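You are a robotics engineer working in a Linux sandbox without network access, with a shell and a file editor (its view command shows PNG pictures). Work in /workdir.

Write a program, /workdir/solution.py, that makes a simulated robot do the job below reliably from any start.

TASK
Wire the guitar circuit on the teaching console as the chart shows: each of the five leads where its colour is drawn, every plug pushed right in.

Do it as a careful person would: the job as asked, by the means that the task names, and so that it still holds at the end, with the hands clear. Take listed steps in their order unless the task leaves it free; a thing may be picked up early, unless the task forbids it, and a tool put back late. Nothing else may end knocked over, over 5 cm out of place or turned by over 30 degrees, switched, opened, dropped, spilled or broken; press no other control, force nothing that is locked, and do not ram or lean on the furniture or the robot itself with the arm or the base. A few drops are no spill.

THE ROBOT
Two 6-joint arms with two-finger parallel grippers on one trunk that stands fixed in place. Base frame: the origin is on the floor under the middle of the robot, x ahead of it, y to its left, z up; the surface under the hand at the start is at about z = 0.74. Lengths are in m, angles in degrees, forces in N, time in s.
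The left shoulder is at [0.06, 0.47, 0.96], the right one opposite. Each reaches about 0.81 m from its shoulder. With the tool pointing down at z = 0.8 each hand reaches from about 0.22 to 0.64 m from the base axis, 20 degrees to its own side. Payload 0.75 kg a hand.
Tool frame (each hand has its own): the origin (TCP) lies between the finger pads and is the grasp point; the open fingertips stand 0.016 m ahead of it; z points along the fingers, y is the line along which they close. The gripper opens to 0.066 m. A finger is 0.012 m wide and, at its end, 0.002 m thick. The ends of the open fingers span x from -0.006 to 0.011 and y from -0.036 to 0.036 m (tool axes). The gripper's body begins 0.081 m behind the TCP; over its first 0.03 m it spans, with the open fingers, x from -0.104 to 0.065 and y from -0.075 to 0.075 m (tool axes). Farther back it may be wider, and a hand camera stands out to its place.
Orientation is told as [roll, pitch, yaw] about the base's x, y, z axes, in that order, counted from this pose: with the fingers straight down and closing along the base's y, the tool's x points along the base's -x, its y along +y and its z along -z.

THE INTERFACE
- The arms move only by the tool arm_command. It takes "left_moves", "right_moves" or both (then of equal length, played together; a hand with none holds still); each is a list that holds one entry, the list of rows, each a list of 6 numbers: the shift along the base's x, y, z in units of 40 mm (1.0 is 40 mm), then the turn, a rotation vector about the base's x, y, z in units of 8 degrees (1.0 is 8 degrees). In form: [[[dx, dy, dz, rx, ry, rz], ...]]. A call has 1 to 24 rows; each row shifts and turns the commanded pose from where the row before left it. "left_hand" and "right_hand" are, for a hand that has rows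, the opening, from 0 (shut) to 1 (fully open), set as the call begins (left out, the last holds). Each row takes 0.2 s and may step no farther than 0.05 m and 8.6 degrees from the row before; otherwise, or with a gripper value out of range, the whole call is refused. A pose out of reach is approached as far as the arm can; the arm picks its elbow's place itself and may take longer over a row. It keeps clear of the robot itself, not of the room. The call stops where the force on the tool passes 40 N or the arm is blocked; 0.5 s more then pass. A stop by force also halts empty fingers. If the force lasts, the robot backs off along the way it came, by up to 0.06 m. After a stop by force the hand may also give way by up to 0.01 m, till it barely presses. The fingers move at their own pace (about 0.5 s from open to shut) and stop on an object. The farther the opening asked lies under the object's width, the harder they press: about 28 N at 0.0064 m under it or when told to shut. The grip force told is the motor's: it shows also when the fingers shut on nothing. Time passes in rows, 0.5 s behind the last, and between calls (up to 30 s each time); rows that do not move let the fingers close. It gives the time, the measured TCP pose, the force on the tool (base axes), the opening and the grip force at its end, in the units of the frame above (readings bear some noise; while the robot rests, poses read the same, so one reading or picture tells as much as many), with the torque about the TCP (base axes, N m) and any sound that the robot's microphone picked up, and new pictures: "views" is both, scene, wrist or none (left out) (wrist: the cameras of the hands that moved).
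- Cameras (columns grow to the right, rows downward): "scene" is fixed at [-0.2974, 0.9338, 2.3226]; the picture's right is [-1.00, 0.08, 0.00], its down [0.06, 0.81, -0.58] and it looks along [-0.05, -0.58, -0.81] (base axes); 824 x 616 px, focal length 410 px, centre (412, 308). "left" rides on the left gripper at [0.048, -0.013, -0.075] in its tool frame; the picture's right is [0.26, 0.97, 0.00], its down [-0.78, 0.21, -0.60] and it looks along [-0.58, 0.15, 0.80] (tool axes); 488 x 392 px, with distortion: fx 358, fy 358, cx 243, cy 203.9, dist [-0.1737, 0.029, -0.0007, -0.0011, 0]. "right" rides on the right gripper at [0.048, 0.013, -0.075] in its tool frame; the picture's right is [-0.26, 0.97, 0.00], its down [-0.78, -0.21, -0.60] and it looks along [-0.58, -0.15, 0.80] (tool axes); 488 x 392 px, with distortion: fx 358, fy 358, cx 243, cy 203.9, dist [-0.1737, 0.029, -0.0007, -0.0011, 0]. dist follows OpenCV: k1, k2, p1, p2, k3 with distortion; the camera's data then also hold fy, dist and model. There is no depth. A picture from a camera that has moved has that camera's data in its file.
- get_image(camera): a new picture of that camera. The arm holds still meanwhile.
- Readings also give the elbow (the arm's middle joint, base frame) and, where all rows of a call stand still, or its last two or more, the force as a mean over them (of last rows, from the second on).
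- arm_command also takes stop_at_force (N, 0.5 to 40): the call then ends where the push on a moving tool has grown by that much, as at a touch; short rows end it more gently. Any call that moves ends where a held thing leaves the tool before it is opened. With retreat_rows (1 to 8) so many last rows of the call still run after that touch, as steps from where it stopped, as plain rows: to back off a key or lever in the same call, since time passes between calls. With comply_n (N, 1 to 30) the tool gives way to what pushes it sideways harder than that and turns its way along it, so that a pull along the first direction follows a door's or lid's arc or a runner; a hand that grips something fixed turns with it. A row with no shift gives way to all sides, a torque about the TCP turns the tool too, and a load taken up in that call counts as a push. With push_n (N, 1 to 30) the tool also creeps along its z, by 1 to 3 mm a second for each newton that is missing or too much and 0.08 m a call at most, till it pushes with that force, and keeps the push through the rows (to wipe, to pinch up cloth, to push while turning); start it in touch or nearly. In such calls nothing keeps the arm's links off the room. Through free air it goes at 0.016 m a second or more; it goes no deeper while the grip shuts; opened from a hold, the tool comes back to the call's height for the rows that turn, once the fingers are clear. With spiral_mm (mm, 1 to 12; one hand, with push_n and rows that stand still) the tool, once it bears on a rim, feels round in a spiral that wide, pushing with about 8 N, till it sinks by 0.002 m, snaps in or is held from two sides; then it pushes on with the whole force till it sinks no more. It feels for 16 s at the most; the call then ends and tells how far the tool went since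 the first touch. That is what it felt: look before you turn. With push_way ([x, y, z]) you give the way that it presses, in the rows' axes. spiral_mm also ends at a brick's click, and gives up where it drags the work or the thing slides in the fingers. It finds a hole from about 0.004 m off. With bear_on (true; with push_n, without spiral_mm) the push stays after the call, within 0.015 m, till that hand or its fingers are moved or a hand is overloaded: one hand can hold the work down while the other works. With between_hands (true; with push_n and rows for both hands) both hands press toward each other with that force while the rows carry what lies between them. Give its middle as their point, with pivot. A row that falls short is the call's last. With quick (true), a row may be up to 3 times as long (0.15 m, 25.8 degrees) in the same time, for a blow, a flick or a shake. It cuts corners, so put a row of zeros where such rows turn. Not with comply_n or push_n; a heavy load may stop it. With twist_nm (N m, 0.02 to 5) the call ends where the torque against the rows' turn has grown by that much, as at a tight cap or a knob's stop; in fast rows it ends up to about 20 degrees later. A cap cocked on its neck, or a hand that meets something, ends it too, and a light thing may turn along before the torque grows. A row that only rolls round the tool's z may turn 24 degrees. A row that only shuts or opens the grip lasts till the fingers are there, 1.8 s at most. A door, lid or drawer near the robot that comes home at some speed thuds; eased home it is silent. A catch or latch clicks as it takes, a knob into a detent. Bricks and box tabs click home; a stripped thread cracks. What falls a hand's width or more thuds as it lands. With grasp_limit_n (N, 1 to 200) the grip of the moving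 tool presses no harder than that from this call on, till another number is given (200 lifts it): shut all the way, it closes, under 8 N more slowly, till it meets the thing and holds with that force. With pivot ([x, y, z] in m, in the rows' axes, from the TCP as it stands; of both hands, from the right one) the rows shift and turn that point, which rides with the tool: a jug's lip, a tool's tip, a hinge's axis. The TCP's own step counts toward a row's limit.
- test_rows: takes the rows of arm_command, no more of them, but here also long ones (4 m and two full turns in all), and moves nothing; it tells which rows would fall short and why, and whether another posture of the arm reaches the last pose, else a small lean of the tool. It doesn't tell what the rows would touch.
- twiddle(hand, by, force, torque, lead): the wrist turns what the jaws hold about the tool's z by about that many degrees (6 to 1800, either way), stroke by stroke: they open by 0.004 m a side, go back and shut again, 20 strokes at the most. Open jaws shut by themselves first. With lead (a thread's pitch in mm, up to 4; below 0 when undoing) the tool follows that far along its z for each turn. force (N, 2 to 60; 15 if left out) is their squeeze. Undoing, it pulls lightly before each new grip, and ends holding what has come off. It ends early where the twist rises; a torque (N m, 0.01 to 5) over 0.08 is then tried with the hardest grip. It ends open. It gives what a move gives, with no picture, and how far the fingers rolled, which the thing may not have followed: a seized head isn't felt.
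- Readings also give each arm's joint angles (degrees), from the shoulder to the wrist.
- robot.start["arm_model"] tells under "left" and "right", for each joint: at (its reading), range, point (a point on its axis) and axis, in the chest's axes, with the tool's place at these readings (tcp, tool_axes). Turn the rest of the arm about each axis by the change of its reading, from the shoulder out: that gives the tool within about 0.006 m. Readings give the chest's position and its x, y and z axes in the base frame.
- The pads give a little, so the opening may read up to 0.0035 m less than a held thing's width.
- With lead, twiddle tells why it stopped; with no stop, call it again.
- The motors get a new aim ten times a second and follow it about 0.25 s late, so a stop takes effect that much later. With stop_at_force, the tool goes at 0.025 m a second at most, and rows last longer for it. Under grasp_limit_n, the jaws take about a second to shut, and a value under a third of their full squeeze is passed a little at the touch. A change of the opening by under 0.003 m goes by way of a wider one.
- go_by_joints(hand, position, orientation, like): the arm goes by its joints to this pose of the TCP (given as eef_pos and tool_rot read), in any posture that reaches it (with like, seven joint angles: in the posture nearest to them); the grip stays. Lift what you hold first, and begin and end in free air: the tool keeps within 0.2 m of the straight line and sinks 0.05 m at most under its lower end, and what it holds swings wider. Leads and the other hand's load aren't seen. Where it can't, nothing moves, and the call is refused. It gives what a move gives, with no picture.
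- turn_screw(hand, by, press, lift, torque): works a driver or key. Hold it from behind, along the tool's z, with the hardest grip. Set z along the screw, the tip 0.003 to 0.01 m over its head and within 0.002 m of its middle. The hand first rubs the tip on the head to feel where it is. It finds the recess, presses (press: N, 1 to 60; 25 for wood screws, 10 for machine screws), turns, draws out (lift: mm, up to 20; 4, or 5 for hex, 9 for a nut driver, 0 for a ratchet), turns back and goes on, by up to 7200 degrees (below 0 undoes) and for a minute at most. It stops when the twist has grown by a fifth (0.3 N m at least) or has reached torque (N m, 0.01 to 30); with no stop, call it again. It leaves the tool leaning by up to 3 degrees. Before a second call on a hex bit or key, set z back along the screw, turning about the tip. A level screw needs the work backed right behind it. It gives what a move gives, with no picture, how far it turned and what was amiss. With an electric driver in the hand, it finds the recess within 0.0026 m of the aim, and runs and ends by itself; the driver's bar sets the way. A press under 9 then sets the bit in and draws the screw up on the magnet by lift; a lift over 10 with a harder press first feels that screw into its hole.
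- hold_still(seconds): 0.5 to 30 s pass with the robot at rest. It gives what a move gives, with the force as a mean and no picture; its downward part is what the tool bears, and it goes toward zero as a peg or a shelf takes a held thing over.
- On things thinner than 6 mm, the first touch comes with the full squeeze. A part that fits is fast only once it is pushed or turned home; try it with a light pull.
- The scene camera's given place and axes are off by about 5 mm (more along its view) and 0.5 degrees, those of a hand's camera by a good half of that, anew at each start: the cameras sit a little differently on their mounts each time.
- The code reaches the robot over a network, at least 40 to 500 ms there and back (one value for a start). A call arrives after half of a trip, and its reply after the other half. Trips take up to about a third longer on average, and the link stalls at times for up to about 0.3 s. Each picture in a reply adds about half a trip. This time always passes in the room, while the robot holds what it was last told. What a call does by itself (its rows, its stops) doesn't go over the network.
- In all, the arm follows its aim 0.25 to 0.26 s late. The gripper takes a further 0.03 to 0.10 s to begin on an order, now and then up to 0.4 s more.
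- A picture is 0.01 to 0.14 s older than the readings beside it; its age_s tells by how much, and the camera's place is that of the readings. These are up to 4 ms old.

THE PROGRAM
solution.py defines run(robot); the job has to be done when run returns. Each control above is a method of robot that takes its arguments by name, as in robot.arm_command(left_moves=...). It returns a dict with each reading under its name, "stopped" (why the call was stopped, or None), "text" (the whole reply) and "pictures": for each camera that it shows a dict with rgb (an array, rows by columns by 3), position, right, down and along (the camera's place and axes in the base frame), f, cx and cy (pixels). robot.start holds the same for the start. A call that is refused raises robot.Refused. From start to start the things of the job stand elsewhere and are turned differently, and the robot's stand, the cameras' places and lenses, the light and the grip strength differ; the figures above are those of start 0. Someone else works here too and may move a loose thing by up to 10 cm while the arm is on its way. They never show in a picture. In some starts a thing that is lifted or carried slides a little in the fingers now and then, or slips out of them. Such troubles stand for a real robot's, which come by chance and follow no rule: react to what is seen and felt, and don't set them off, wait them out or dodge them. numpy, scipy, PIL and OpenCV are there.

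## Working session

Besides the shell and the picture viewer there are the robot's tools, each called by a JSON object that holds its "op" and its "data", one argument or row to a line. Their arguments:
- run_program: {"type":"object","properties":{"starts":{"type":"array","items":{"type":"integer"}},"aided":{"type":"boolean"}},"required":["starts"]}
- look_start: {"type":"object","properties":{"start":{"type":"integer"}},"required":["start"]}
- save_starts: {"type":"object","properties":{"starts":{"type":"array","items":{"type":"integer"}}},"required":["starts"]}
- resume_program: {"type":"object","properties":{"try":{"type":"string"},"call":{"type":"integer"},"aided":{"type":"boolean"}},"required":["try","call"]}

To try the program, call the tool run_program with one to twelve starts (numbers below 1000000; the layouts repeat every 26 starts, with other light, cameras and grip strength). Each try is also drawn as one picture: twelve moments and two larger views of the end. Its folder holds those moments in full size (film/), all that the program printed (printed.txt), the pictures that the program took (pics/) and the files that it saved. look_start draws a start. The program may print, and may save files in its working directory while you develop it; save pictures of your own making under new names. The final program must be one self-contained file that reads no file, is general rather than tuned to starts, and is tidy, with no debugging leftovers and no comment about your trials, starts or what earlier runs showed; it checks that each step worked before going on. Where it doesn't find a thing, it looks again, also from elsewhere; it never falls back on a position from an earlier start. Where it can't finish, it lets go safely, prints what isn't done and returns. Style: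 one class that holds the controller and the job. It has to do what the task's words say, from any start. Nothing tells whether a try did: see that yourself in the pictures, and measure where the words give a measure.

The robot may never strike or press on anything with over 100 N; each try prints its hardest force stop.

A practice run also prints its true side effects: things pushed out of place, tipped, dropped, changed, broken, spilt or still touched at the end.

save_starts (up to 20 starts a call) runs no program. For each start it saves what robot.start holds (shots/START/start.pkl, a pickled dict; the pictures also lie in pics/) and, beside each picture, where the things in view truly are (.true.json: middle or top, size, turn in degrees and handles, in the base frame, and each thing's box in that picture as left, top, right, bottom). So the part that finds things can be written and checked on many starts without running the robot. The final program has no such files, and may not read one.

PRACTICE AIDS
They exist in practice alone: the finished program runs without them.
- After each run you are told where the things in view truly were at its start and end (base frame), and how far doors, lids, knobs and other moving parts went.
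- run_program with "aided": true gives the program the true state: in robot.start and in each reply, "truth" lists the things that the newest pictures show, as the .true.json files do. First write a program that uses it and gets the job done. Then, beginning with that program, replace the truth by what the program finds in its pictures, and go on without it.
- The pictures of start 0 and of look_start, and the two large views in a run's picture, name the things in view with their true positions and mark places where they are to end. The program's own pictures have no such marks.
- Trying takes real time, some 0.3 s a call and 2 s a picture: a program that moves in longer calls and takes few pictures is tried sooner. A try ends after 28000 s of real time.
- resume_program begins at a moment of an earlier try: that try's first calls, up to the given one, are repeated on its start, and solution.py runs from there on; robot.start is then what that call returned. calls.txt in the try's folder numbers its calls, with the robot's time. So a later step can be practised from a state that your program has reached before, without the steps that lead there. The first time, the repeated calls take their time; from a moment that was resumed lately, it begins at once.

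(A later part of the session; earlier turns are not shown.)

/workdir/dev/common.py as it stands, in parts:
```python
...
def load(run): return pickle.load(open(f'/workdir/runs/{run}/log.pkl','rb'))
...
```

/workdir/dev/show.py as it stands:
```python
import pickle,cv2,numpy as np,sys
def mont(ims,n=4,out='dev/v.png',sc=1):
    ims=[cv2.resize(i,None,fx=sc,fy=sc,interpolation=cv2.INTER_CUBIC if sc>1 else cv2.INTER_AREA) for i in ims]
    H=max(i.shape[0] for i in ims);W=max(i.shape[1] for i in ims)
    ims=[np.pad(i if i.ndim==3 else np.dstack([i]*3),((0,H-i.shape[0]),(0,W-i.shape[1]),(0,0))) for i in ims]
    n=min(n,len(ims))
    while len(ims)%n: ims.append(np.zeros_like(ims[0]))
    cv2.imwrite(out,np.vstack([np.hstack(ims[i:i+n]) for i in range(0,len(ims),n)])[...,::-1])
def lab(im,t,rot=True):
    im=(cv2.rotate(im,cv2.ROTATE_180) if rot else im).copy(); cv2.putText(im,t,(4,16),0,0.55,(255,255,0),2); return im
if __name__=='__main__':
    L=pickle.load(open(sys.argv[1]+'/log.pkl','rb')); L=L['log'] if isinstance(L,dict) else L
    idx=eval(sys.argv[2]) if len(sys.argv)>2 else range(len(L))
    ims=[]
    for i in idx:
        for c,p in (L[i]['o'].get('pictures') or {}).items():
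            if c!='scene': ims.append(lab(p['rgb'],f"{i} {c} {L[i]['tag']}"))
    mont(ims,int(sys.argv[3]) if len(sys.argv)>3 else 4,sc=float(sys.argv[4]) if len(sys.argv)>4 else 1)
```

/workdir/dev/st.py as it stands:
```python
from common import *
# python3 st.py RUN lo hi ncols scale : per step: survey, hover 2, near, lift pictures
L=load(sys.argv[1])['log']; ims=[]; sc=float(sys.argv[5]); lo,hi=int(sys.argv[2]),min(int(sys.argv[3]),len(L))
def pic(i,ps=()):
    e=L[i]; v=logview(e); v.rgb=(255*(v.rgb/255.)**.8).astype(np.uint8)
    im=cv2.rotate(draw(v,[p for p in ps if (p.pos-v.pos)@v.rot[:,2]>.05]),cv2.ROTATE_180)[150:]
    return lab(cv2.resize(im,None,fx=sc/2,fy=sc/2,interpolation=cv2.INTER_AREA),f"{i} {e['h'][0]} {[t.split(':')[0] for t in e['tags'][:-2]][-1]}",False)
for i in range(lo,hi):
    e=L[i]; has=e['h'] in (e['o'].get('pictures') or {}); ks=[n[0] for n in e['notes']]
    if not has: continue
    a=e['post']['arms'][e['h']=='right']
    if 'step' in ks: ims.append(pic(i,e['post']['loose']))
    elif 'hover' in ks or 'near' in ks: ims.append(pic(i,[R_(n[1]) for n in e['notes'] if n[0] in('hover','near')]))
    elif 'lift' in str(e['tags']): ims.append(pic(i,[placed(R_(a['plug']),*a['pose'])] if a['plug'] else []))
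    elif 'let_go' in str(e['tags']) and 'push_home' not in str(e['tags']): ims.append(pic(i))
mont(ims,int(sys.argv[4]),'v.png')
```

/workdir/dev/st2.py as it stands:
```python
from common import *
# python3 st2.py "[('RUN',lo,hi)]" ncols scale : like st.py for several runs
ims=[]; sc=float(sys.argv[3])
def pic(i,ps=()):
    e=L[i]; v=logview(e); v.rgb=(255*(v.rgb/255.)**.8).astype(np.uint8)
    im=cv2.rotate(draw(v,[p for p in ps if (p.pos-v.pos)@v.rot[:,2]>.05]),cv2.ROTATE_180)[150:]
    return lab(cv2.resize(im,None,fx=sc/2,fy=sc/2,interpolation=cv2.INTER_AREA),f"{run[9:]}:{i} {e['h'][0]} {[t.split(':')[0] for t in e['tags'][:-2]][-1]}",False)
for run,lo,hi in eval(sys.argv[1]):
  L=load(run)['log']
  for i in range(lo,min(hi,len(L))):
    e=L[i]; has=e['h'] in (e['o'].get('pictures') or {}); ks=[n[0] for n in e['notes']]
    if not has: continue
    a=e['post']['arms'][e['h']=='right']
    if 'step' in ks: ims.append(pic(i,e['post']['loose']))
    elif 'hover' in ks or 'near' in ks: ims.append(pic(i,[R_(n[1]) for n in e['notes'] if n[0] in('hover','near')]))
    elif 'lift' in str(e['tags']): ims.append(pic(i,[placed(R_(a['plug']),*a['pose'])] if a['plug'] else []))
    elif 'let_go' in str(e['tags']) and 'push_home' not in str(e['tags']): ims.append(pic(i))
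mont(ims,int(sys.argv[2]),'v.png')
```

{"op": "run_program", "data": {
  "starts": [43,44,45,46,47,48,49,50,51,52,53,54],
  "aided": true
}}

```text
start 43: the program ran to its end; ended at 909 s after 539 calls; force stops 0; side effects: none; picture: runs/026_start43/film.png
truly, at the start (base frame, m): red lead middle [0.309, 0.19, 0.743]; red plug middle [0.433, 0.139, 0.746], turned -124.0 degrees; red plug middle [0.403, 0.094, 0.746], turned -124.0 degrees; yellow lead middle [0.32, 0.234, 0.743]; yellow plug middle [0.447, 0.275, 0.746], turned -84.0 degrees; yellow plug middle [0.453, 0.221, 0.746], turned -84.0 degrees; blue lead middle [0.313, 0.004, 0.743]; blue plug middle [0.447, -0.003, 0.746], turned -105.0 degrees; blue plug middle [0.433, -0.055, 0.746], turned -105.0 degrees; green lead middle [0.337, -0.293, 0.743]; green plug middle [0.436, -0.204, 0.746], turned -60.0 degrees; green plug middle [0.463, -0.251, 0.746], turned -60.0 degrees; white lead middle [0.338, -0.126, 0.743]; white plug middle [0.468, -0.094, 0.746], turned -88.0 degrees; white plug middle [0.47, -0.148, 0.746], turned -88.0 degrees
truly, at the end (base frame, m): red lead middle [0.408, 0.186, 0.765]; red plug middle [0.536, 0.237, 0.772], turned -107.0 degrees; red plug middle [0.536, 0.127, 0.772], turned -89.0 degrees; yellow lead middle [0.407, 0.13, 0.758]; yellow plug middle [0.536, 0.182, 0.772], turned -90.0 degrees; yellow plug middle [0.536, 0.072, 0.772], turned -90.0 degrees; blue lead middle [0.411, -0.064, 0.758]; blue plug middle [0.536, 0.017, 0.772], turned -90.0 degrees; blue plug middle [0.536, -0.147, 0.772], turned -90.0 degrees; green lead middle [0.413, -0.135, 0.757]; green plug middle [0.536, -0.038, 0.772], turned -90.0 degrees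; white lead middle [0.413, -0.16, 0.756]; white plug middle [0.536, -0.092, 0.772], turned -90.0 degrees; knurled brass nut middle [0.485, 0.59, 0.745], turned -90.0 degrees
9 lY3 56 lY1 104 rG5 150 rG8 196 rW6 242 rW9 291 lR0 339 lB4 388 rB7 438 lR2 (449 shed) (452 shed) | 10 1792

start 44: the program ran to its end; ended at 1021 s after 586 calls; force stops 0; side effects: none; picture: runs/026_start44/film.png
truly, at the start (base frame, m): red lead middle [0.329, -0.056, 0.744]; red plug middle [0.422, 0.04, 0.746], turned -55.0 degrees; red plug middle [0.452, -0.004, 0.746], turned -55.0 degrees; yellow lead middle [0.323, 0.195, 0.743]; yellow plug middle [0.45, 0.153, 0.746], turned -120.0 degrees; yellow plug middle [0.423, 0.106, 0.746], turned -120.0 degrees; blue lead middle [0.305, -0.12, 0.744]; blue plug middle [0.433, -0.084, 0.747], turned -87.0 degrees; blue plug middle [0.439, -0.138, 0.746], turned -86.0 degrees; green lead middle [0.291, -0.298, 0.744]; green plug middle [0.416, -0.308, 0.746], turned -109.0 degrees; green plug middle [0.416, -0.363, 0.746], turned -108.0 degrees; white lead middle [0.272, -0.223, 0.744]; white plug middle [0.405, -0.179, 0.746], turned -82.0 degrees; white plug middle [0.398, -0.232, 0.746], turned -79.0 degrees
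truly, at the end (base frame, m): red lead middle [0.418, 0.082, 0.757]; red plug middle [0.536, 0.028, 0.772], turned -90.0 degrees; red plug middle [0.536, 0.137, 0.772], turned -89.0 degrees; yellow lead middle [0.407, 0.03, 0.757]; yellow plug middle [0.536, 0.083, 0.772], turned -90.0 degrees; yellow plug middle [0.536, -0.027, 0.772], turned -90.0 degrees; blue lead middle [0.415, -0.147, 0.756]; blue plug middle [0.536, -0.082, 0.772], turned -90.0 degrees; blue plug middle [0.536, -0.247, 0.772], turned -90.0 degrees; green lead middle [0.411, -0.219, 0.758]; green plug middle [0.536, -0.137, 0.772], turned -90.0 degrees; green plug middle [0.536, -0.302, 0.772], turned -90.0 degrees; white lead middle [0.411, -0.275, 0.755]; white plug middle [0.536, -0.192, 0.772], turned -90.0 degrees; white plug middle [0.536, -0.357, 0.772], turned -90.0 degrees; knurled brass nut middle [0.485, 0.49, 0.745], turned -90.0 degrees
9 lY3 56 lY1 103 rW9 148 rB7 194 rW6 241 rG5 288 rG8 333 rB4 383 rR2 438 rR~   448: the fingers did not get a clean hold of the red plug
453 rR~   463: the fingers did not get a clean hold of the red plug
468 rR~   480: the right arm was stopped
486 rR~   488: the red plug is not where it seemed to be
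491 lR0 | 10 2002

start 45: the program ran to its end; ended at 1192 s after 605 calls; force stops 1, the hardest at 40 N; side effects: none; picture: runs/026_start45/film.png
truly, at the start (base frame, m): red lead middle [0.331, 0.182, 0.745]; red plug middle [0.465, 0.165, 0.746], turned -108.0 degrees; red plug middle [0.445, 0.114, 0.746], turned -111.0 degrees; yellow lead middle [0.291, 0.24, 0.743]; yellow plug middle [0.402, 0.316, 0.746], turned -67.0 degrees; yellow plug middle [0.422, 0.265, 0.746], turned -69.0 degrees; blue lead middle [0.296, 0.014, 0.743]; blue plug middle [0.425, 0.051, 0.746], turned -86.0 degrees; blue plug middle [0.429, -0.003, 0.746], turned -86.0 degrees; green lead middle [0.297, -0.187, 0.743]; green plug middle [0.422, -0.141, 0.746], turned -82.0 degrees; green plug middle [0.43, -0.194, 0.746], turned -82.0 degrees; white lead middle [0.352, -0.108, 0.743]; white plug middle [0.47, -0.046, 0.746], turned -74.0 degrees; white plug middle [0.485, -0.097, 0.746], turned -74.0 degrees
truly, at the end (base frame, m): red lead middle [0.418, 0.232, 0.76]; red plug middle [0.536, 0.287, 0.772], turned 90.0 degrees; red plug middle [0.536, 0.177, 0.772], turned 91.0 degrees; yellow lead middle [0.407, 0.181, 0.757]; yellow plug middle [0.536, 0.232, 0.772], turned -90.0 degrees; yellow plug middle [0.536, 0.122, 0.772], turned -90.0 degrees; blue lead middle [0.412, -0.016, 0.755]; blue plug middle [0.536, 0.067, 0.772], turned -90.0 degrees; blue plug middle [0.536, -0.098, 0.772], turned -90.0 degrees; green lead middle [0.415, -0.087, 0.758]; green plug middle [0.536, 0.012, 0.772], turned -90.0 degrees; white lead middle [0.433, -0.101, 0.763]; white plug middle [0.536, -0.042, 0.772], turned 90.0 degrees; knurled brass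 nut middle [0.485, 0.64, 0.745], turned -90.0 degrees
9 lY3 56 lY1 103 rW9 148 rB7 195 rG5 241 rG8 (251 shed)   254: the green plug sits badly between the fingers
262 lR0 312 lB4 361 rW~ 378 rW6   392: the fingers did not get a clean hold of the white plug
397 rG8 446 lR2 448 lR2 498 rW6   512: the fingers did not get a clean hold of the white plug
515 rW~ 530 rW6 | 10 2174

start 46: the program ran to its end; ended at 1076 s after 495 calls; force stops 0; side effects: none; picture: runs/026_start46/film.png
truly, at the start (base frame, m): red lead middle [0.355, 0.147, 0.743]; red plug middle [0.488, 0.16, 0.746], turned -96.0 degrees; red plug middle [0.482, 0.106, 0.746], turned -96.0 degrees; yellow lead middle [0.287, 0.225, 0.743]; yellow plug middle [0.404, 0.289, 0.746], turned -73.0 degrees; yellow plug middle [0.42, 0.237, 0.746], turned -73.0 degrees; blue lead middle [0.317, -0.036, 0.743]; blue plug middle [0.425, 0.043, 0.746], turned -65.0 degrees; blue plug middle [0.447, -0.006, 0.746], turned -65.0 degrees; green lead middle [0.357, -0.194, 0.745]; green plug middle [0.486, -0.202, 0.746], turned -103.0 degrees; green plug middle [0.479, -0.256, 0.746], turned -109.0 degrees; white lead middle [0.289, -0.127, 0.744]; white plug middle [0.411, -0.065, 0.746], turned -74.0 degrees; white plug middle [0.418, -0.116, 0.747], turned -72.0 degrees
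truly, at the end (base frame, m): red lead middle [0.408, 0.225, 0.757]; red plug middle [0.536, 0.288, 0.772], turned -90.0 degrees; red plug middle [0.536, 0.177, 0.772], turned -89.0 degrees; yellow lead middle [0.414, 0.206, 0.754]; yellow plug middle [0.536, 0.233, 0.772], turned -90.0 degrees; yellow plug middle [0.536, 0.123, 0.772], turned -90.0 degrees; blue lead middle [0.411, -0.016, 0.757]; blue plug middle [0.536, 0.068, 0.772], turned -90.0 degrees; blue plug middle [0.536, -0.097, 0.772], turned -90.0 degrees; green lead middle [0.464, -0.126, 0.766]; green plug middle [0.536, 0.012, 0.772], turned -89.0 degrees; white lead middle [0.427, -0.132, 0.759]; white plug middle [0.536, -0.042, 0.772], turned -90.0 degrees; knurled brass nut middle [0.485, 0.64, 0.745], turned -90.0 degrees
9 rG5 57 rG8 105 lY3 151 lY1 198 lR0 244 lB4 294 rW9 341 rB7 388 rW6 436 lR2 | 10 1966

start 47: the program ran to its end; ended at 938 s after 510 calls; force stops 0; side effects: none; picture: runs/026_start47/film.png
truly, at the start (base frame, m): red lead middle [0.314, -0.017, 0.744]; red plug middle [0.412, 0.072, 0.746], turned -61.0 degrees; red plug middle [0.439, 0.027, 0.746], turned -57.0 degrees; yellow lead middle [0.329, 0.096, 0.743]; yellow plug middle [0.428, 0.185, 0.746], turned -60.0 degrees; yellow plug middle [0.455, 0.139, 0.746], turned -60.0 degrees; blue lead middle [0.293, -0.068, 0.744]; blue plug middle [0.423, -0.065, 0.747], turned -102.0 degrees; blue plug middle [0.421, -0.114, 0.746], turned -98.0 degrees; green lead middle [0.329, -0.248, 0.743]; green plug middle [0.462, -0.25, 0.746], turned -99.0 degrees; green plug middle [0.451, -0.303, 0.746], turned -103.0 degrees; white lead middle [0.285, -0.189, 0.744]; white plug middle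 [0.413, -0.152, 0.746], turned -85.0 degrees; white plug middle [0.419, -0.201, 0.746], turned -89.0 degrees; wiring chart middle [0.804, -0.131, 0.873], turned -87.0 degrees
truly, at the end (base frame, m): red lead middle [0.408, 0.121, 0.758]; red plug middle [0.536, 0.187, 0.772], turned -90.0 degrees; red plug middle [0.536, 0.077, 0.772], turned -89.0 degrees; yellow lead middle [0.41, 0.097, 0.756]; yellow plug middle [0.536, 0.133, 0.772], turned -90.0 degrees; yellow plug middle [0.536, 0.023, 0.772], turned -90.0 degrees; blue lead middle [0.411, -0.112, 0.758]; blue plug middle [0.536, -0.032, 0.772], turned -90.0 degrees; green lead middle [0.413, -0.185, 0.756]; green plug middle [0.536, -0.088, 0.772], turned -90.0 degrees; white lead middle [0.413, -0.21, 0.756]; white plug middle [0.536, -0.307, 0.772], turned -90.0 degrees; knurled brass nut middle [0.485, 0.54, 0.745], turned -90.0 degrees; hand rest middle [0.482, 0.655, 0.745], turned 0.0 degrees
9 lY3 61 lY1 110 rB4 157 rG5 204 rG8 (213 shed) 254 rW6 305 lR0 353 rW9 400 rB7 450 lR2 | 10 1871

start 48: the program ran to its end; ended at 1083 s after 538 calls; force stops 0; side effects: none; picture: runs/026_start48/film.png
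truly, at the start (base frame, m): red lead middle [0.347, -0.008, 0.743]; red plug middle [0.467, 0.049, 0.746], turned -76.0 degrees; red plug middle [0.48, -0.003, 0.746], turned -76.0 degrees; yellow lead middle [0.278, 0.181, 0.743]; yellow plug middle [0.411, 0.167, 0.746], turned -107.0 degrees; yellow plug middle [0.395, 0.116, 0.746], turned -107.0 degrees; blue lead middle [0.312, -0.124, 0.743]; blue plug middle [0.445, -0.106, 0.746], turned -94.0 degrees; blue plug middle [0.441, -0.16, 0.746], turned -94.0 degrees; green lead middle [0.316, -0.355, 0.743]; green plug middle [0.441, -0.307, 0.746], turned -81.0 degrees; green plug middle [0.45, -0.36, 0.746], turned -81.0 degrees; white lead middle [0.339, -0.24, 0.743]; white plug middle [0.47, -0.21, 0.746], turned -89.0 degrees; white plug middle [0.471, -0.264, 0.746], turned -89.0 degrees
truly, at the end (base frame, m): red lead middle [0.409, 0.066, 0.757]; red plug middle [0.536, 0.137, 0.772], turned -90.0 degrees; red plug middle [0.536, 0.027, 0.772], turned -89.0 degrees; yellow lead middle [0.409, 0.043, 0.758]; yellow plug middle [0.536, 0.083, 0.772], turned -90.0 degrees; yellow plug middle [0.536, -0.027, 0.772], turned -91.0 degrees; blue lead middle [0.411, -0.164, 0.759]; blue plug middle [0.536, -0.082, 0.772], turned -90.0 degrees; blue plug middle [0.536, -0.247, 0.772], turned -90.0 degrees; green lead middle [0.413, -0.235, 0.758]; green plug middle [0.536, -0.138, 0.772], turned -90.0 degrees; green plug middle [0.536, -0.302, 0.772], turned -90.0 degrees; white lead middle [0.413, -0.261, 0.757]; white plug middle [0.536, -0.192, 0.772], turned -90.0 degrees; white plug middle [0.536, -0.357, 0.772], turned -90.0 degrees; knurled brass nut middle [0.485, 0.49, 0.745], turned -90.0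 degrees
9 lY3 58 lY1 106 rG5 152 rG8 200 rB4 248 rW6 297 lR0 348 rW9 396 rB7   408: the blue plug sits badly between the fingers
414 rR2 461 rB7 | 10 1923

start 49: the program ran to its end; ended at 880 s after 504 calls; force stops 0; side effects: none; picture: runs/026_start49/film.png
truly, at the start (base frame, m): red lead middle [0.323, 0.199, 0.746]; red plug middle [0.453, 0.184, 0.747], turned 88.0 degrees; red plug middle [0.43, 0.133, 0.746], turned 53.0 degrees; yellow lead middle [0.355, 0.247, 0.743]; yellow plug middle [0.479, 0.297, 0.746], turned -80.0 degrees; yellow plug middle [0.488, 0.244, 0.746], turned -80.0 degrees; blue lead middle [0.343, 0.077, 0.743]; blue plug middle [0.473, 0.053, 0.746], turned -111.0 degrees; blue plug middle [0.457, 0.006, 0.746], turned -113.0 degrees; green lead middle [0.356, -0.167, 0.743]; green plug middle [0.489, -0.151, 0.746], turned -95.0 degrees; green plug middle [0.484, -0.205, 0.746], turned -95.0 degrees; white lead middle [0.318, -0.062, 0.743]; white plug middle [0.451, -0.045, 0.746], turned -94.0 degrees; white plug middle [0.447, -0.099, 0.746], turned -94.0 degrees
truly, at the end (base frame, m): red lead middle [0.408, 0.224, 0.758]; yellow lead middle [0.412, 0.201, 0.756]; yellow plug middle [0.536, 0.123, 0.772], turned -90.0 degrees; blue lead middle [0.411, -0.014, 0.758]; blue plug middle [0.536, 0.067, 0.772], turned -90.0 degrees; blue plug middle [0.536, -0.097, 0.772], turned -90.0 degrees; green lead middle [0.414, -0.088, 0.758]; green plug middle [0.536, 0.012, 0.772], turned -90.0 degrees; white lead middle [0.412, -0.115, 0.757]; white plug middle [0.536, -0.043, 0.772], turned -89.0 degrees
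9 lY3 56 lY1 104 rG5 152 rG8 200 lB4 249 rW9 296 rW6 348 lR0 398 rB7 446 lR2 | 10 1798

start 50: the program ran to its end; ended at 880 s after 507 calls; force stops 0; side effects: none; picture: runs/026_start50/film.png
truly, at the start (base frame, m): red lead middle [0.32, 0.092, 0.743]; red plug middle [0.453, 0.097, 0.746], turned -100.0 degrees; red plug middle [0.444, 0.044, 0.746], turned -100.0 degrees; yellow lead middle [0.336, 0.208, 0.743]; yellow plug middle [0.469, 0.22, 0.746], turned -96.0 degrees; yellow plug middle [0.463, 0.166, 0.746], turned -96.0 degrees; blue lead middle [0.286, -0.019, 0.743]; blue plug middle [0.419, -0.007, 0.746], turned -97.0 degrees; blue plug middle [0.412, -0.061, 0.746], turned -97.0 degrees; green lead middle [0.292, -0.277, 0.743]; green plug middle [0.425, -0.289, 0.746], turned -106.0 degrees; green plug middle [0.41, -0.34, 0.746], turned -106.0 degrees; white lead middle [0.35, -0.164, 0.743]; white plug middle [0.482, -0.138, 0.746], turned -91.0 degrees; white plug middle [0.481, -0.192, 0.746], turned -91.0 degrees
truly, at the end (base frame, m): red lead middle [0.408, 0.125, 0.758]; red plug middle [0.536, 0.187, 0.772], turned -90.0 degrees; red plug middle [0.536, 0.077, 0.772], turned -90.0 degrees; yellow lead middle [0.412, 0.104, 0.758]; yellow plug middle [0.536, 0.133, 0.772], turned -90.0 degrees; yellow plug middle [0.536, 0.023, 0.772], turned -91.0 degrees; blue lead middle [0.41, -0.116, 0.76]; blue plug middle [0.536, -0.032, 0.772], turned -90.0 degrees; blue plug middle [0.536, -0.197, 0.772], turned -90.0 degrees; green lead middle [0.413, -0.185, 0.757]; green plug middle [0.536, -0.088, 0.772], turned -90.0 degrees; white lead middle [0.413, -0.21, 0.757]; white plug middle [0.536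, -0.142, 0.772], turned -90.0 degrees; knurled brass nut middle [0.485, 0.54, 0.745], turned -90.0 degrees; hand rest middle [0.482, 0.655, 0.745], turned 0.0 degrees
9 lY3 59 lY1 110 rG5 154 rG8 201 rW6 246 rW9 293 rB7 342 rB4 392 lR0 441 lR2 (454 shed) | 10 1734

start 51: the program ran to its end; ended at 1023 s after 513 calls; force stops 0; side effects: none; picture: runs/026_start51/film.png
truly, at the start (base frame, m): red lead middle [0.314, 0.109, 0.743]; red plug middle [0.44, 0.153, 0.746], turned -82.0 degrees; red plug middle [0.447, 0.1, 0.746], turned -82.0 degrees; yellow lead middle [0.309, 0.297, 0.743]; yellow plug middle [0.442, 0.285, 0.746], turned -107.0 degrees; yellow plug middle [0.427, 0.233, 0.746], turned -107.0 degrees; blue lead middle [0.303, 0.022, 0.743]; blue plug middle [0.433, 0.053, 0.746], turned -88.0 degrees; blue plug middle [0.435, -0.001, 0.746], turned -88.0 degrees; green lead middle [0.294, -0.238, 0.743]; green plug middle [0.427, -0.224, 0.746], turned -96.0 degrees; green plug middle [0.422, -0.277, 0.746], turned -96.0 degrees; white lead middle [0.317, -0.093, 0.743]; white plug middle [0.45, -0.087, 0.746], turned -99.0 degrees; white plug middle [0.442, -0.14, 0.746], turned -99.0 degrees
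truly, at the end (base frame, m): red lead middle [0.408, 0.174, 0.758]; red plug middle [0.536, 0.127, 0.772], turned -89.0 degrees; yellow lead middle [0.412, 0.152, 0.757]; yellow plug middle [0.536, 0.073, 0.772], turned -90.0 degrees; blue lead middle [0.411, -0.064, 0.757]; blue plug middle [0.536, 0.017, 0.772], turned -89.0 degrees; green lead middle [0.416, -0.141, 0.755]; green plug middle [0.536, -0.038, 0.772], turned -90.0 degrees; white lead middle [0.412, -0.168, 0.756]; white plug middle [0.536, -0.092, 0.772], turned -91.0 degrees; knurled brass nut middle [0.485, 0.59, 0.745], turned -90.0 degrees
9 lY3 56 lY1 104 rG5 151 rG8 197 rW9 242 rW6   252: the fingers did not get a clean hold of the white plug
255 rB7 302 lR0 349 lR2 (361 shed) 402 rB4 452 rW6 | 10 1869

start 52: the program ran to its end; ended at 980 s after 503 calls; force stops 0; side effects: none; picture: runs/026_start52/film.png
truly, at the start (base frame, m): red lead middle [0.275, 0.134, 0.743]; red plug middle [0.401, 0.179, 0.746], turned -82.0 degrees; red plug middle [0.409, 0.125, 0.746], turned -82.0 degrees; yellow lead middle [0.319, 0.356, 0.743]; yellow plug middle [0.449, 0.326, 0.746], turned -115.0 degrees; yellow plug middle [0.427, 0.277, 0.746], turned -115.0 degrees; blue lead middle [0.344, 0.058, 0.743]; blue plug middle [0.476, 0.08, 0.746], turned -92.0 degrees; blue plug middle [0.474, 0.026, 0.746], turned -92.0 degrees; green lead middle [0.31, -0.146, 0.743]; green plug middle [0.442, -0.164, 0.746], turned -109.0 degrees; green plug middle [0.424, -0.215, 0.746], turned -109.0 degrees; white lead middle [0.31, -0.043, 0.743]; white plug middle [0.439, -0.008, 0.746], turned -86.0 degrees; white plug middle [0.442, -0.061, 0.746], turned -86.0 degrees
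truly, at the end (base frame, m): red lead middle [0.408, 0.224, 0.758]; red plug middle [0.536, 0.178, 0.772], turned -90.0 degrees; yellow lead middle [0.412, 0.201, 0.756]; yellow plug middle [0.536, 0.123, 0.772], turned -90.0 degrees; blue lead middle [0.414, -0.032, 0.757]; blue plug middle [0.536, 0.067, 0.772], turned -89.0 degrees; blue plug middle [0.536, -0.097, 0.772], turned -90.0 degrees; green lead middle [0.438, -0.048, 0.759]; green plug middle [0.536, -0.152, 0.772], turned -91.0 degrees; green plug middle [0.536, 0.012, 0.772], turned -89.0 degrees; white lead middle [0.411, -0.123, 0.756]; white plug middle [0.536, -0.042, 0.772], turned -90.0 degrees; white plug middle [0.536, -0.207, 0.772], turned -90.0 degrees
9 lY3 55 lY1 104 rW9 151 rG8 199 rW6 246 rB7 293 rG5   298: the green plug has moved away
301 rG5 351 lR0 398 lR2 444 lB4 | 10 1791

start 53: the program ran to its end; ended at 894 s after 520 calls; force stops 0; side effects: none; picture: runs/026_start53/film.png
truly, at the start (base frame, m): red lead middle [0.282, -0.102, 0.743]; red plug middle [0.38, -0.011, 0.746], turned -59.0 degrees; red plug middle [0.408, -0.057, 0.746], turned -59.0 degrees; yellow lead middle [0.276, 0.085, 0.743]; yellow plug middle [0.397, 0.142, 0.746], turned -77.0 degrees; yellow plug middle [0.41, 0.089, 0.746], turned -77.0 degrees; blue lead middle [0.289, -0.184, 0.743]; blue plug middle [0.408, -0.122, 0.746], turned -74.0 degrees; blue plug middle [0.423, -0.174, 0.746], turned -74.0 degrees; green lead middle [0.299, -0.459, 0.744]; green plug middle [0.424, -0.417, 0.746], turned -83.0 degrees; green plug middle [0.434, -0.466, 0.746], turned -84.0 degrees; white lead middle [0.312, -0.407, 0.744]; white plug middle [0.407, -0.31, 0.746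], turned -56.0 degrees; white plug middle [0.434, -0.358, 0.747], turned -56.0 degrees
truly, at the end (base frame, m): red lead middle [0.358, 0.026, 0.757]; red plug middle [0.486, 0.087, 0.772], turned -90.0 degrees; red plug middle [0.486, -0.022, 0.772], turned -90.0 degrees; yellow lead middle [0.363, 0.004, 0.756]; yellow plug middle [0.486, 0.033, 0.772], turned -90.0 degrees; yellow plug middle [0.486, -0.077, 0.772], turned -90.0 degrees; blue lead middle [0.361, -0.213, 0.756]; blue plug middle [0.486, -0.132, 0.772], turned -90.0 degrees; blue plug middle [0.486, -0.297, 0.772], turned -90.0 degrees; green lead middle [0.373, -0.291, 0.773]; green plug middle [0.486, -0.188, 0.772], turned -90.0 degrees; green plug middle [0.486, -0.352, 0.772], turned -90.0 degrees; white lead middle [0.375, -0.314, 0.773]; white plug middle [0.486, -0.243, 0.772], turned -90.0 degrees; white plug middle [0.486, -0.407, 0.772], turned 90.0 degrees; knurled brass nut middle [0.435, 0.44, 0.745], turned -90.0 degrees
9 lY3 60 lY1 112 rW6 158 rB7 206 rG5 254 rG8 (264 shed) 304 rB4 306 rB4 356 lR0 407 rR2 460 rW9 | 10 1810

start 54: the program ran to its end; ended at 951 s after 505 calls; force stops 0; side effects: none; picture: runs/026_start54/film.png
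truly, at the start (base frame, m): red lead middle [0.284, 0.099, 0.743]; red plug middle [0.418, 0.1, 0.746], turned -101.0 degrees; red plug middle [0.408, 0.047, 0.746], turned -101.0 degrees; yellow lead middle [0.326, 0.228, 0.743]; yellow plug middle [0.457, 0.201, 0.746], turned -113.0 degrees; yellow plug middle [0.436, 0.152, 0.746], turned -113.0 degrees; blue lead middle [0.352, -0.03, 0.743]; blue plug middle [0.485, -0.016, 0.746], turned -96.0 degrees; blue plug middle [0.48, -0.07, 0.746], turned -96.0 degrees; green lead middle [0.339, -0.243, 0.745]; green plug middle [0.47, -0.271, 0.747], turned -115.0 degrees; green plug middle [0.448, -0.32, 0.746], turned -113.0 degrees; white lead middle [0.33, -0.21, 0.745]; white plug middle [0.429, -0.121, 0.746], turned -60.0 degrees; white plug middle [0.457, -0.168, 0.746], turned -62.0 degrees
truly, at the end (base frame, m): red lead middle [0.408, 0.124, 0.758]; red plug middle [0.536, 0.187, 0.772], turned -90.0 degrees; red plug middle [0.536, 0.077, 0.772], turned -89.0 degrees; yellow lead middle [0.412, 0.101, 0.756]; yellow plug middle [0.536, 0.132, 0.772], turned -90.0 degrees; yellow plug middle [0.536, 0.023, 0.772], turned -90.0 degrees; blue lead middle [0.411, -0.114, 0.758]; blue plug middle [0.536, -0.033, 0.772], turned -90.0 degrees; green lead middle [0.411, -0.17, 0.755]; green plug middle [0.536, -0.088, 0.772], turned -90.0 degrees; white lead middle [0.411, -0.228, 0.756]; white plug middle [0.536, -0.142, 0.772], turned -90.0 degrees; white plug middle [0.536, -0.307, 0.772], turned -90.0 degrees; knurled brass nut middle [0.485, 0.54, 0.745], turned -90.0 degrees; hand rest middle [0.482, 0.655, 0.745], turned 0.0 degrees
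9 lY3 57 lY1 107 rG5 156 rG8 201 rW9 252 lR0 298 lR2 347 rB7 397 rB4 445 rW6 | 10 1830
```

```bash
cd /workdir/dev; cp -r ../src src_026; python3 - <<'E'
from common import *
L=load('026_start43')['log']
idx=[i for i,e in enumerate(L) if 'inspect' in str(e['tags']) and any(n[0]=='socket' for n in e['notes'])]
print(idx,[round(n[2],1) for i in idx for n in L[i]['notes'] if n[0]=='socket'])
for i in (337,idx[0],len(L)-1): print(i,[(t['centre'],t['yaw'],t['tilt']) for t in L[i]['o'].get('truth',[]) if t['name']=='red plug'])
print([t for t in L[idx[0]]['o']['truth'] if t['name']=='red plug'][0])
E
python3 st2.py "[('026_start44',437,502),('026_start45',240,262),('026_start45',377,393),('026_start45',497,515),('026_start48',395,414)]" 8 .48
```

```text
[491, 492, 493, 494, 529, 530, 532, 533, 534, 535, 536] [0.1, -0.1, 0.7, 5.1, 0.1, -0.2, 0.4, -0.4, -0.3, 0.2, -0.0]
337 [([0.536, 0.237, 0.772], -156.0, 89), ([0.4, 0.088, 0.747], -125.0, 90)]
491 [([0.536, 0.237, 0.772], -107.0, 90), ([0.536, 0.127, 0.772], -89.0, 90)]
538 [([0.536, 0.127, 0.772], -89.0, 90)]
{'name': 'red plug', 'centre': [0.536, 0.237, 0.772], 'size': [0.013, 0.013, 0.068], 'yaw': -107.0, 'tilt': 90, 'foot_top_z': [0.765, 0.779]}
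```

```bash
cd /workdir; ls; wc -l src/*.py; cat dev/mk.sh; cat dev/s5.py; cat dev/logw.py; cat src/a_geometry.py
```

```text
dev
pics
runs
shots
solution.py
src
start0
  254 src/a_geometry.py
  254 src/b_console.py
  360 src/c_plugs.py
   59 src/d_chart.py
  171 src/e_plans.py
  197 src/m_controller.py
  530 src/n_job.py
 1825 total
#!/bin/sh
cd /workdir; cat src/*.py dev/logw.py $1 > solution.py; python3 -c "import ast;ast.parse(open('solution.py').read())"
def begun(j,s):
    note("step",s.plug.colour,s.socket)
    print(len(LOG),f"{s.arm.name[0]}{s.plug.colour[0].upper()}{s.socket if s.roll is not None else '~'}",end=' ')
def run(robot):
    spy = Spy(robot); t0=time.time()
    try:
        j = spy.job = Wiring(spy); j.wire(); print('|',len(j.seated),round(time.time()-t0))
    finally: save(spy)


import pickle, time, copy
np.set_printoptions(suppress=True, precision=2, linewidth=200)
LOG = []
class Spy:
    def __init__(s, robot): s.r = robot; s.start = robot.start; s.Refused = robot.Refused; s.job = None
    def __getattr__(s, name):
        f = getattr(s.r, name)
        def g(**k):
            import sys
            fr = sys._getframe(1); tags = []
            while fr and fr.f_code.co_name != 'run': tags.append(f"{fr.f_code.co_name}:{fr.f_lineno}"); fr = fr.f_back
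            j = s.job; pre = None
            if j is not None and LOG: LOG[-1]['post'] = snap(j)
            o = f(**k); LOG.append(dict(call=name, k=k, o=dict(o), tags=tags[::-1], h='left' if 'left_moves' in k or k.get('camera') == 'left' else 'right', tag=tags[min(2, len(tags) - 1)] if tags else '', notes=[])); return o
        return g
def snap(j):
    return dict(belief=j.belief.copy(), spread=j.spread.copy(), seated=dict(j.seated), loose=list(j.loose), arms=[dict(q=a.q.copy(), aim=a.aim.copy(), slack=a.slack.copy(), cam=a.camera.pos.copy(), camrot=a.camera.rot.copy(), pose=j.pose(a), plug=a.plug and dict(vars(a.plug))) for a in j.arms])
def note(*a):
    if LOG: LOG[-1]['notes'].append(a)
def save(spy):
    if spy.job is not None and LOG: LOG[-1]['post'] = snap(spy.job)
    pickle.dump(dict(start=dict(spy.start), log=LOG), open('log.pkl', 'wb'))
"""Wire the guitar circuit on the teaching console as its chart shows.

All seeing and planning is done in the console's frame: the origin lies on the bench under the
middle of the socket face, x points into the console, y to the left, z up.  The arms' readings
are a few millimetres and degrees off, so each wrist picture is aligned with a drawing of the
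socket face, which tells where that hand truly is.
"""
from collections import Counter
from contextlib import suppress
from functools import lru_cache
from itertools import product
from types import SimpleNamespace as Record

import cv2
import numpy as np
from scipy import ndimage
from scipy.sparse.csgraph import dijkstra
from scipy.spatial.transform import Rotation

MM = 0.001
DEG = np.pi / 180
BENCH_Z = 0.74
EX, EY, EZ = np.eye(3)

# The arms.
SIDE = {"left": 1, "right": -1}
JOINTS = [0, 1, 3, 4, 5, 6]
TOOL_DOWN = np.diag([-1.0, 1.0, -1.0])
FULL_OPENING = 0.066
# Half of the dead band that friction gives each joint.
JOINT_PLAY = np.array([0.09, 1.1, 0.35, 0.03, 0.15, 0.03]) * DEG
# How far a joint's true angle may lie from its reading, and how that wanders over a radian of travel.
JOINT_DOUBT = np.array([1, 1, 1, 2.5, 2, 2.5]) * DEG
JOINT_DRIFT = np.array([0.2, 0.25, 0.35, 0.5, 0.5, 0.5]) * DEG
PICTURE_NOISE = np.diag([0.1 * DEG] * 3 + [0.0002] * 3) ** 2
WORK_POSTURE = np.array([50, 45, 78, -25, 35, 70]) * DEG
MOST_ROWS = 24
# The fingers lean forward so that the arms reach the console and the camera sees the socket.
LEANS = np.array([30, 22, 14]) * DEG
# Outline of a finger in the tool frame, y counted outward from its pad: down the front edge,
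# across the end, up the back and round the root.
FINGER = np.array([[-22.4, 5.5, -45], [-1.6, 0, 16.3], [8.1, 0, 16.3], [8.2, 1.2, 16.3],
                   [18.4, 24.6, -34.6], [18.4, 60, -34.6], [0, 60, -52], [0, 5.6, -50]]) * MM

PAD = np.array([3.3, 0, 10.5]) * MM

# The console's face: the label over each socket, and the sockets that share a printed frame.
LABELS = ["OUT", "OUT", "N", "B", "OUT", "IN", "OUT", "IN", "OUT", "IN"]
FRAMES = [(0, 0), (1, 1), (2, 4), (5, 6), (7, 8), (9, 9)]
SOCKET_PITCH = 0.055
SOCKET_Z = 0.033
SOCKETS = np.array([[0, (4.5 - i) * SOCKET_PITCH, SOCKET_Z] for i in range(10)])
CONSOLE_HALF = 0.3025
CONSOLE_TOP = 0.064

# A plug's own frame: x runs along it to the pin's tip, the origin is the barrel's middle.
BARREL_HALF = 0.014
PLUG_RADIUS = 0.0065
TIP_X = 0.044
TAIL_X = -0.024
CABLE_LENGTH = 0.38

# The left hand's places; the right hand's mirror them.  Lookouts are x, y, z, heading and lean.
PARKING = np.array([0.27, 0.36, 0.99])
OVERVIEW = (-0.25, 0.15, 0.30, -14, 20)
BENCH_LOOKOUTS = [(-0.27, 0.15, 0.30, -14, 12), (-0.14, 0.20, 0.22, -8, 12), (-0.33, 0.17, 0.28, -10, 4),
                  (-0.16, 0.06, 0.20, -10, 15), (-0.22, 0.30, 0.22, -35, 12), OVERVIEW]
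CHART_LOOKOUTS = [(-0.16, 0.07, 0.27, -14, 66), (-0.20, 0.10, 0.25, -25, 66), (-0.20, 0.07, 0.27, 0, 60)]
TO_PLUG_IN = "to plug in"
GRASP_OPENING = 0.020
BARREL_WIDTHS = (0.0105, 0.0145)
OVER_SLEEVE = 0.0125
OVER_BARREL = 0.0165
CARRY_Z = 0.058
# What it is worth to spare a plug the detour of being laid down elsewhere first.
RELAY_COST = 2.5
RETRY_COST = 1.4
MOST_STEPS = 60


# ---------------------------------------------------------------- geometry

def turn(vector):
    """Rotation matrix of a rotation vector."""
    return cv2.Rodrigues(np.asarray(vector, float))[0]


def turn_between(start, end):
    """Rotation vector that takes one orientation to another."""
    return Rotation.from_matrix(end @ start.T).as_rotvec()


def length(vector):
    return np.linalg.norm(vector, axis=-1)


def unit(vector):
    return vector / np.maximum(length(vector), 1e-12)[..., None]


def grid(xs, ys, zs):
    """Points of a plane: the first varying coordinate runs down the rows."""
    return np.stack(np.meshgrid(xs, ys, zs, indexing="ij"), -1).squeeze()


def forward(model, q):
    """Tool position, tool axes and Jacobian of an arm at the joint angles q."""
    rot, shift, axes, points = np.eye(3), np.zeros(3), [], []
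    for axis, point, angle in zip(model.axes, model.points, q - model.q0):
        axes.append(rot @ axis)
        points.append(rot @ point + shift)
        step = turn(axis * angle)
        shift, rot = shift + rot @ (point - step @ point), rot @ step
    pos, axes = rot @ model.pos + shift, np.array(axes)
    return pos, rot @ model.rot, np.vstack([np.cross(axes, pos - np.array(points)).T, axes.T])


def inverse(model, pos, rot, q):
    """Joint angles near q that reach the pose, and whether they do."""
    for _ in range(30):
        at, axes, jacobian = forward(model, q)
        error = np.r_[pos - at, turn_between(axes, rot)]
        if np.abs(error).max() < 1e-5:
            return q, True
        step = np.linalg.solve(jacobian.T @ jacobian + 1e-6 * np.eye(6), jacobian.T @ error)
        q = np.clip(q + step * min(1, 0.3 / np.abs(step).max()), *model.limits.T)
    return q, False


def project(view, points):
    """Pixels at which a view shows the points."""
    local = (points - view.pos) @ view.rot
    depth = np.maximum(local[..., 2], 1e-3)
    x, y = local[..., 0] / depth, local[..., 1] / depth
    k1, k2, p1, p2, k3 = view.dist
    r2 = np.minimum(x * x + y * y, 2.0)
    gain = 1 + r2 * (k1 + r2 * (k2 + r2 * k3))
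    bent = np.stack([x * gain + 2 * p1 * x * y + p2 * (r2 + 2 * x * x),
                     y * gain + 2 * p2 * x * y + p1 * (r2 + 2 * y * y)], -1)
    return bent * view.focal + view.centre


def rays(view, pixels):
    """Directions in which the pixels look."""
    ideal = ((np.asarray(pixels, float) - view.centre) / view.focal).reshape(-1, 1, 2)
    flat = cv2.undistortPointsIter(ideal, np.eye(3), view.dist, None, None, (3, 20, 1e-9))[:, 0]
    return (np.c_[flat, np.ones(len(flat))] @ view.rot.T).reshape(*np.shape(pixels)[:-1], 3)


def on_level(view, pixels, z):
    """Points at height z that the pixels show."""
    ways = rays(view, pixels)
    return view.pos + ways * ((z - view.pos[2]) / np.minimum(ways[..., 2:], -1e-3))


def sample(image, pixels, outside=0):
    """Values of an image at an array of pixel positions."""
    flat = np.asarray(pixels, np.float32)
    flat = flat.reshape(-1, flat.shape[-2], 2)
    values = cv2.remap(image, flat, None, cv2.INTER_LINEAR, borderValue=(outside,) * 4)
    return values.reshape(*np.shape(pixels)[:-1], *image.shape[2:])


def blur(image, sigma):
    return cv2.GaussianBlur(image, (0, 0), sigma)


def disc(radius):
    size = 2 * max(int(round(radius)), 1) + 1
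    return cv2.getStructuringElement(cv2.MORPH_ELLIPSE, (size, size))


def changed(record, **changes):
    return Record(**{**vars(record), **changes})


def moved(thing, twist, pivot):
    """A view or plug after a turn about the pivot and a shift."""
    rot = turn(twist[:3])
    return changed(thing, rot=rot @ thing.rot, pos=pivot + rot @ (thing.pos - pivot) + twist[3:])


def placed(thing, pos, rot):
    """A view or plug, given in a frame with this pose, in the frame's parent."""
    return changed(thing, pos=pos + rot @ thing.pos, rot=rot @ thing.rot)


def relative(thing, pos, rot):
    """A view or plug in the frame with this pose."""
    return placed(thing, -rot.T @ pos, rot.T)


def pixel_jacobian(view, points, pivot):
    """How the points' pixels change as the points turn about the pivot and shift."""
    here = project(view, points)
    slopes = np.stack([project(view, points + 1e-5 * axis) - here for axis in np.eye(3)], -1) / 1e-5
    return here, np.concatenate([np.cross((points - pivot)[:, None], slopes), slopes], -1)


def nearest_edges(image, pixels, normals, reach, falling=False):
    """Offsets along the normals to the strongest nearby edge, and that edge's strength."""
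    steps = np.arange(-reach - 1, reach + 1.01, 0.25)
    profile = sample(image, pixels[:, None] + steps[:, None] * normals[:, None])
    change = (profile[:, :-4] - profile[:, 4:]).reshape(len(pixels), len(steps) - 4, -1)
    change = length(np.maximum(change, 0) if falling else change)
    offsets = steps[2:-2]
    best = np.argmax(change * (1 - 0.4 * (offsets / reach) ** 2), axis=1)
    near = np.abs(offsets - offsets[best, None]) <= 1
    strength = change[np.arange(len(best)), best]
    weights = near * np.maximum(change - 0.7 * strength[:, None], 0) + 1e-9
    return weights @ offsets / weights.sum(1), strength


# ---------------------------------------------------------------- the hand in its own picture

def finger_outlines(opening):
    return [FINGER * [1, side, 1] + [0, side * opening / 2, 0] for side in (1, -1)]


def finger_mask(view, opening):
    """Pixels that the fingers cover; the view is given in the tool frame."""
    mask = np.zeros(view.rgb.shape[:2], np.uint8)
    for corners in finger_outlines(opening):
        edges = np.linspace(corners, np.roll(corners, -1, 0), 12, axis=1).reshape(-1, 3)
        cv2.fillPoly(mask, [project(view, edges).round().astype(np.int32)], 1)
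    return cv2.dilate(mask, disc(3)) > 0


def fit_mount(view, opening):
    """The camera's true place in the tool frame, from the fingers' edges, and the share found."""
    points, ways = [], []
    for root, front, back, outer, heel, *_ in finger_outlines(opening):
        for start, end, shares in ((front, root, np.linspace(0.03, 0.25, 12)),
                                   (front, back, np.linspace(0.2, 0.8, 8)),
                                   (outer, heel, np.linspace(0.05, 0.37, 14))):
            points += [start + share * (end - start) for share in shares]
            ways += [unit(end - start) * MM] * len(shares)
    points, ways = np.array(points), np.array(ways)
    dark = blur(np.clip(view.rgb.max(-1), 35, 110).astype(np.float32), 0.7)
    shift = np.zeros(6)
    for reach in (24, 16, 10, 6, 4, 3, 2):
        trial = moved(view, shift, np.zeros(3))
        pixels, slopes = pixel_jacobian(trial, points, np.zeros(3))
        normals = unit(project(trial, points + ways) - pixels)[:, ::-1] * [1, -1]
        offsets, strength = nearest_edges(dark, pixels, normals, reach)
        rows = -np.einsum("ni,nij->nj", normals, slopes[..., 3:])
        step = np.zeros(3)
        for _ in range(5):
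            weights = (strength > 12) / (1 + ((offsets - rows @ step) * 4 / reach) ** 2)
            step = np.linalg.solve(rows.T * weights @ rows + np.eye(3) / 0.004 ** 2,
                                   rows.T * weights @ offsets - shift[3:] / 0.004 ** 2)
        shift[3:] += step
    return view.pos + shift[3:], np.mean((strength > 12) & (np.abs(offsets) < 1))
```

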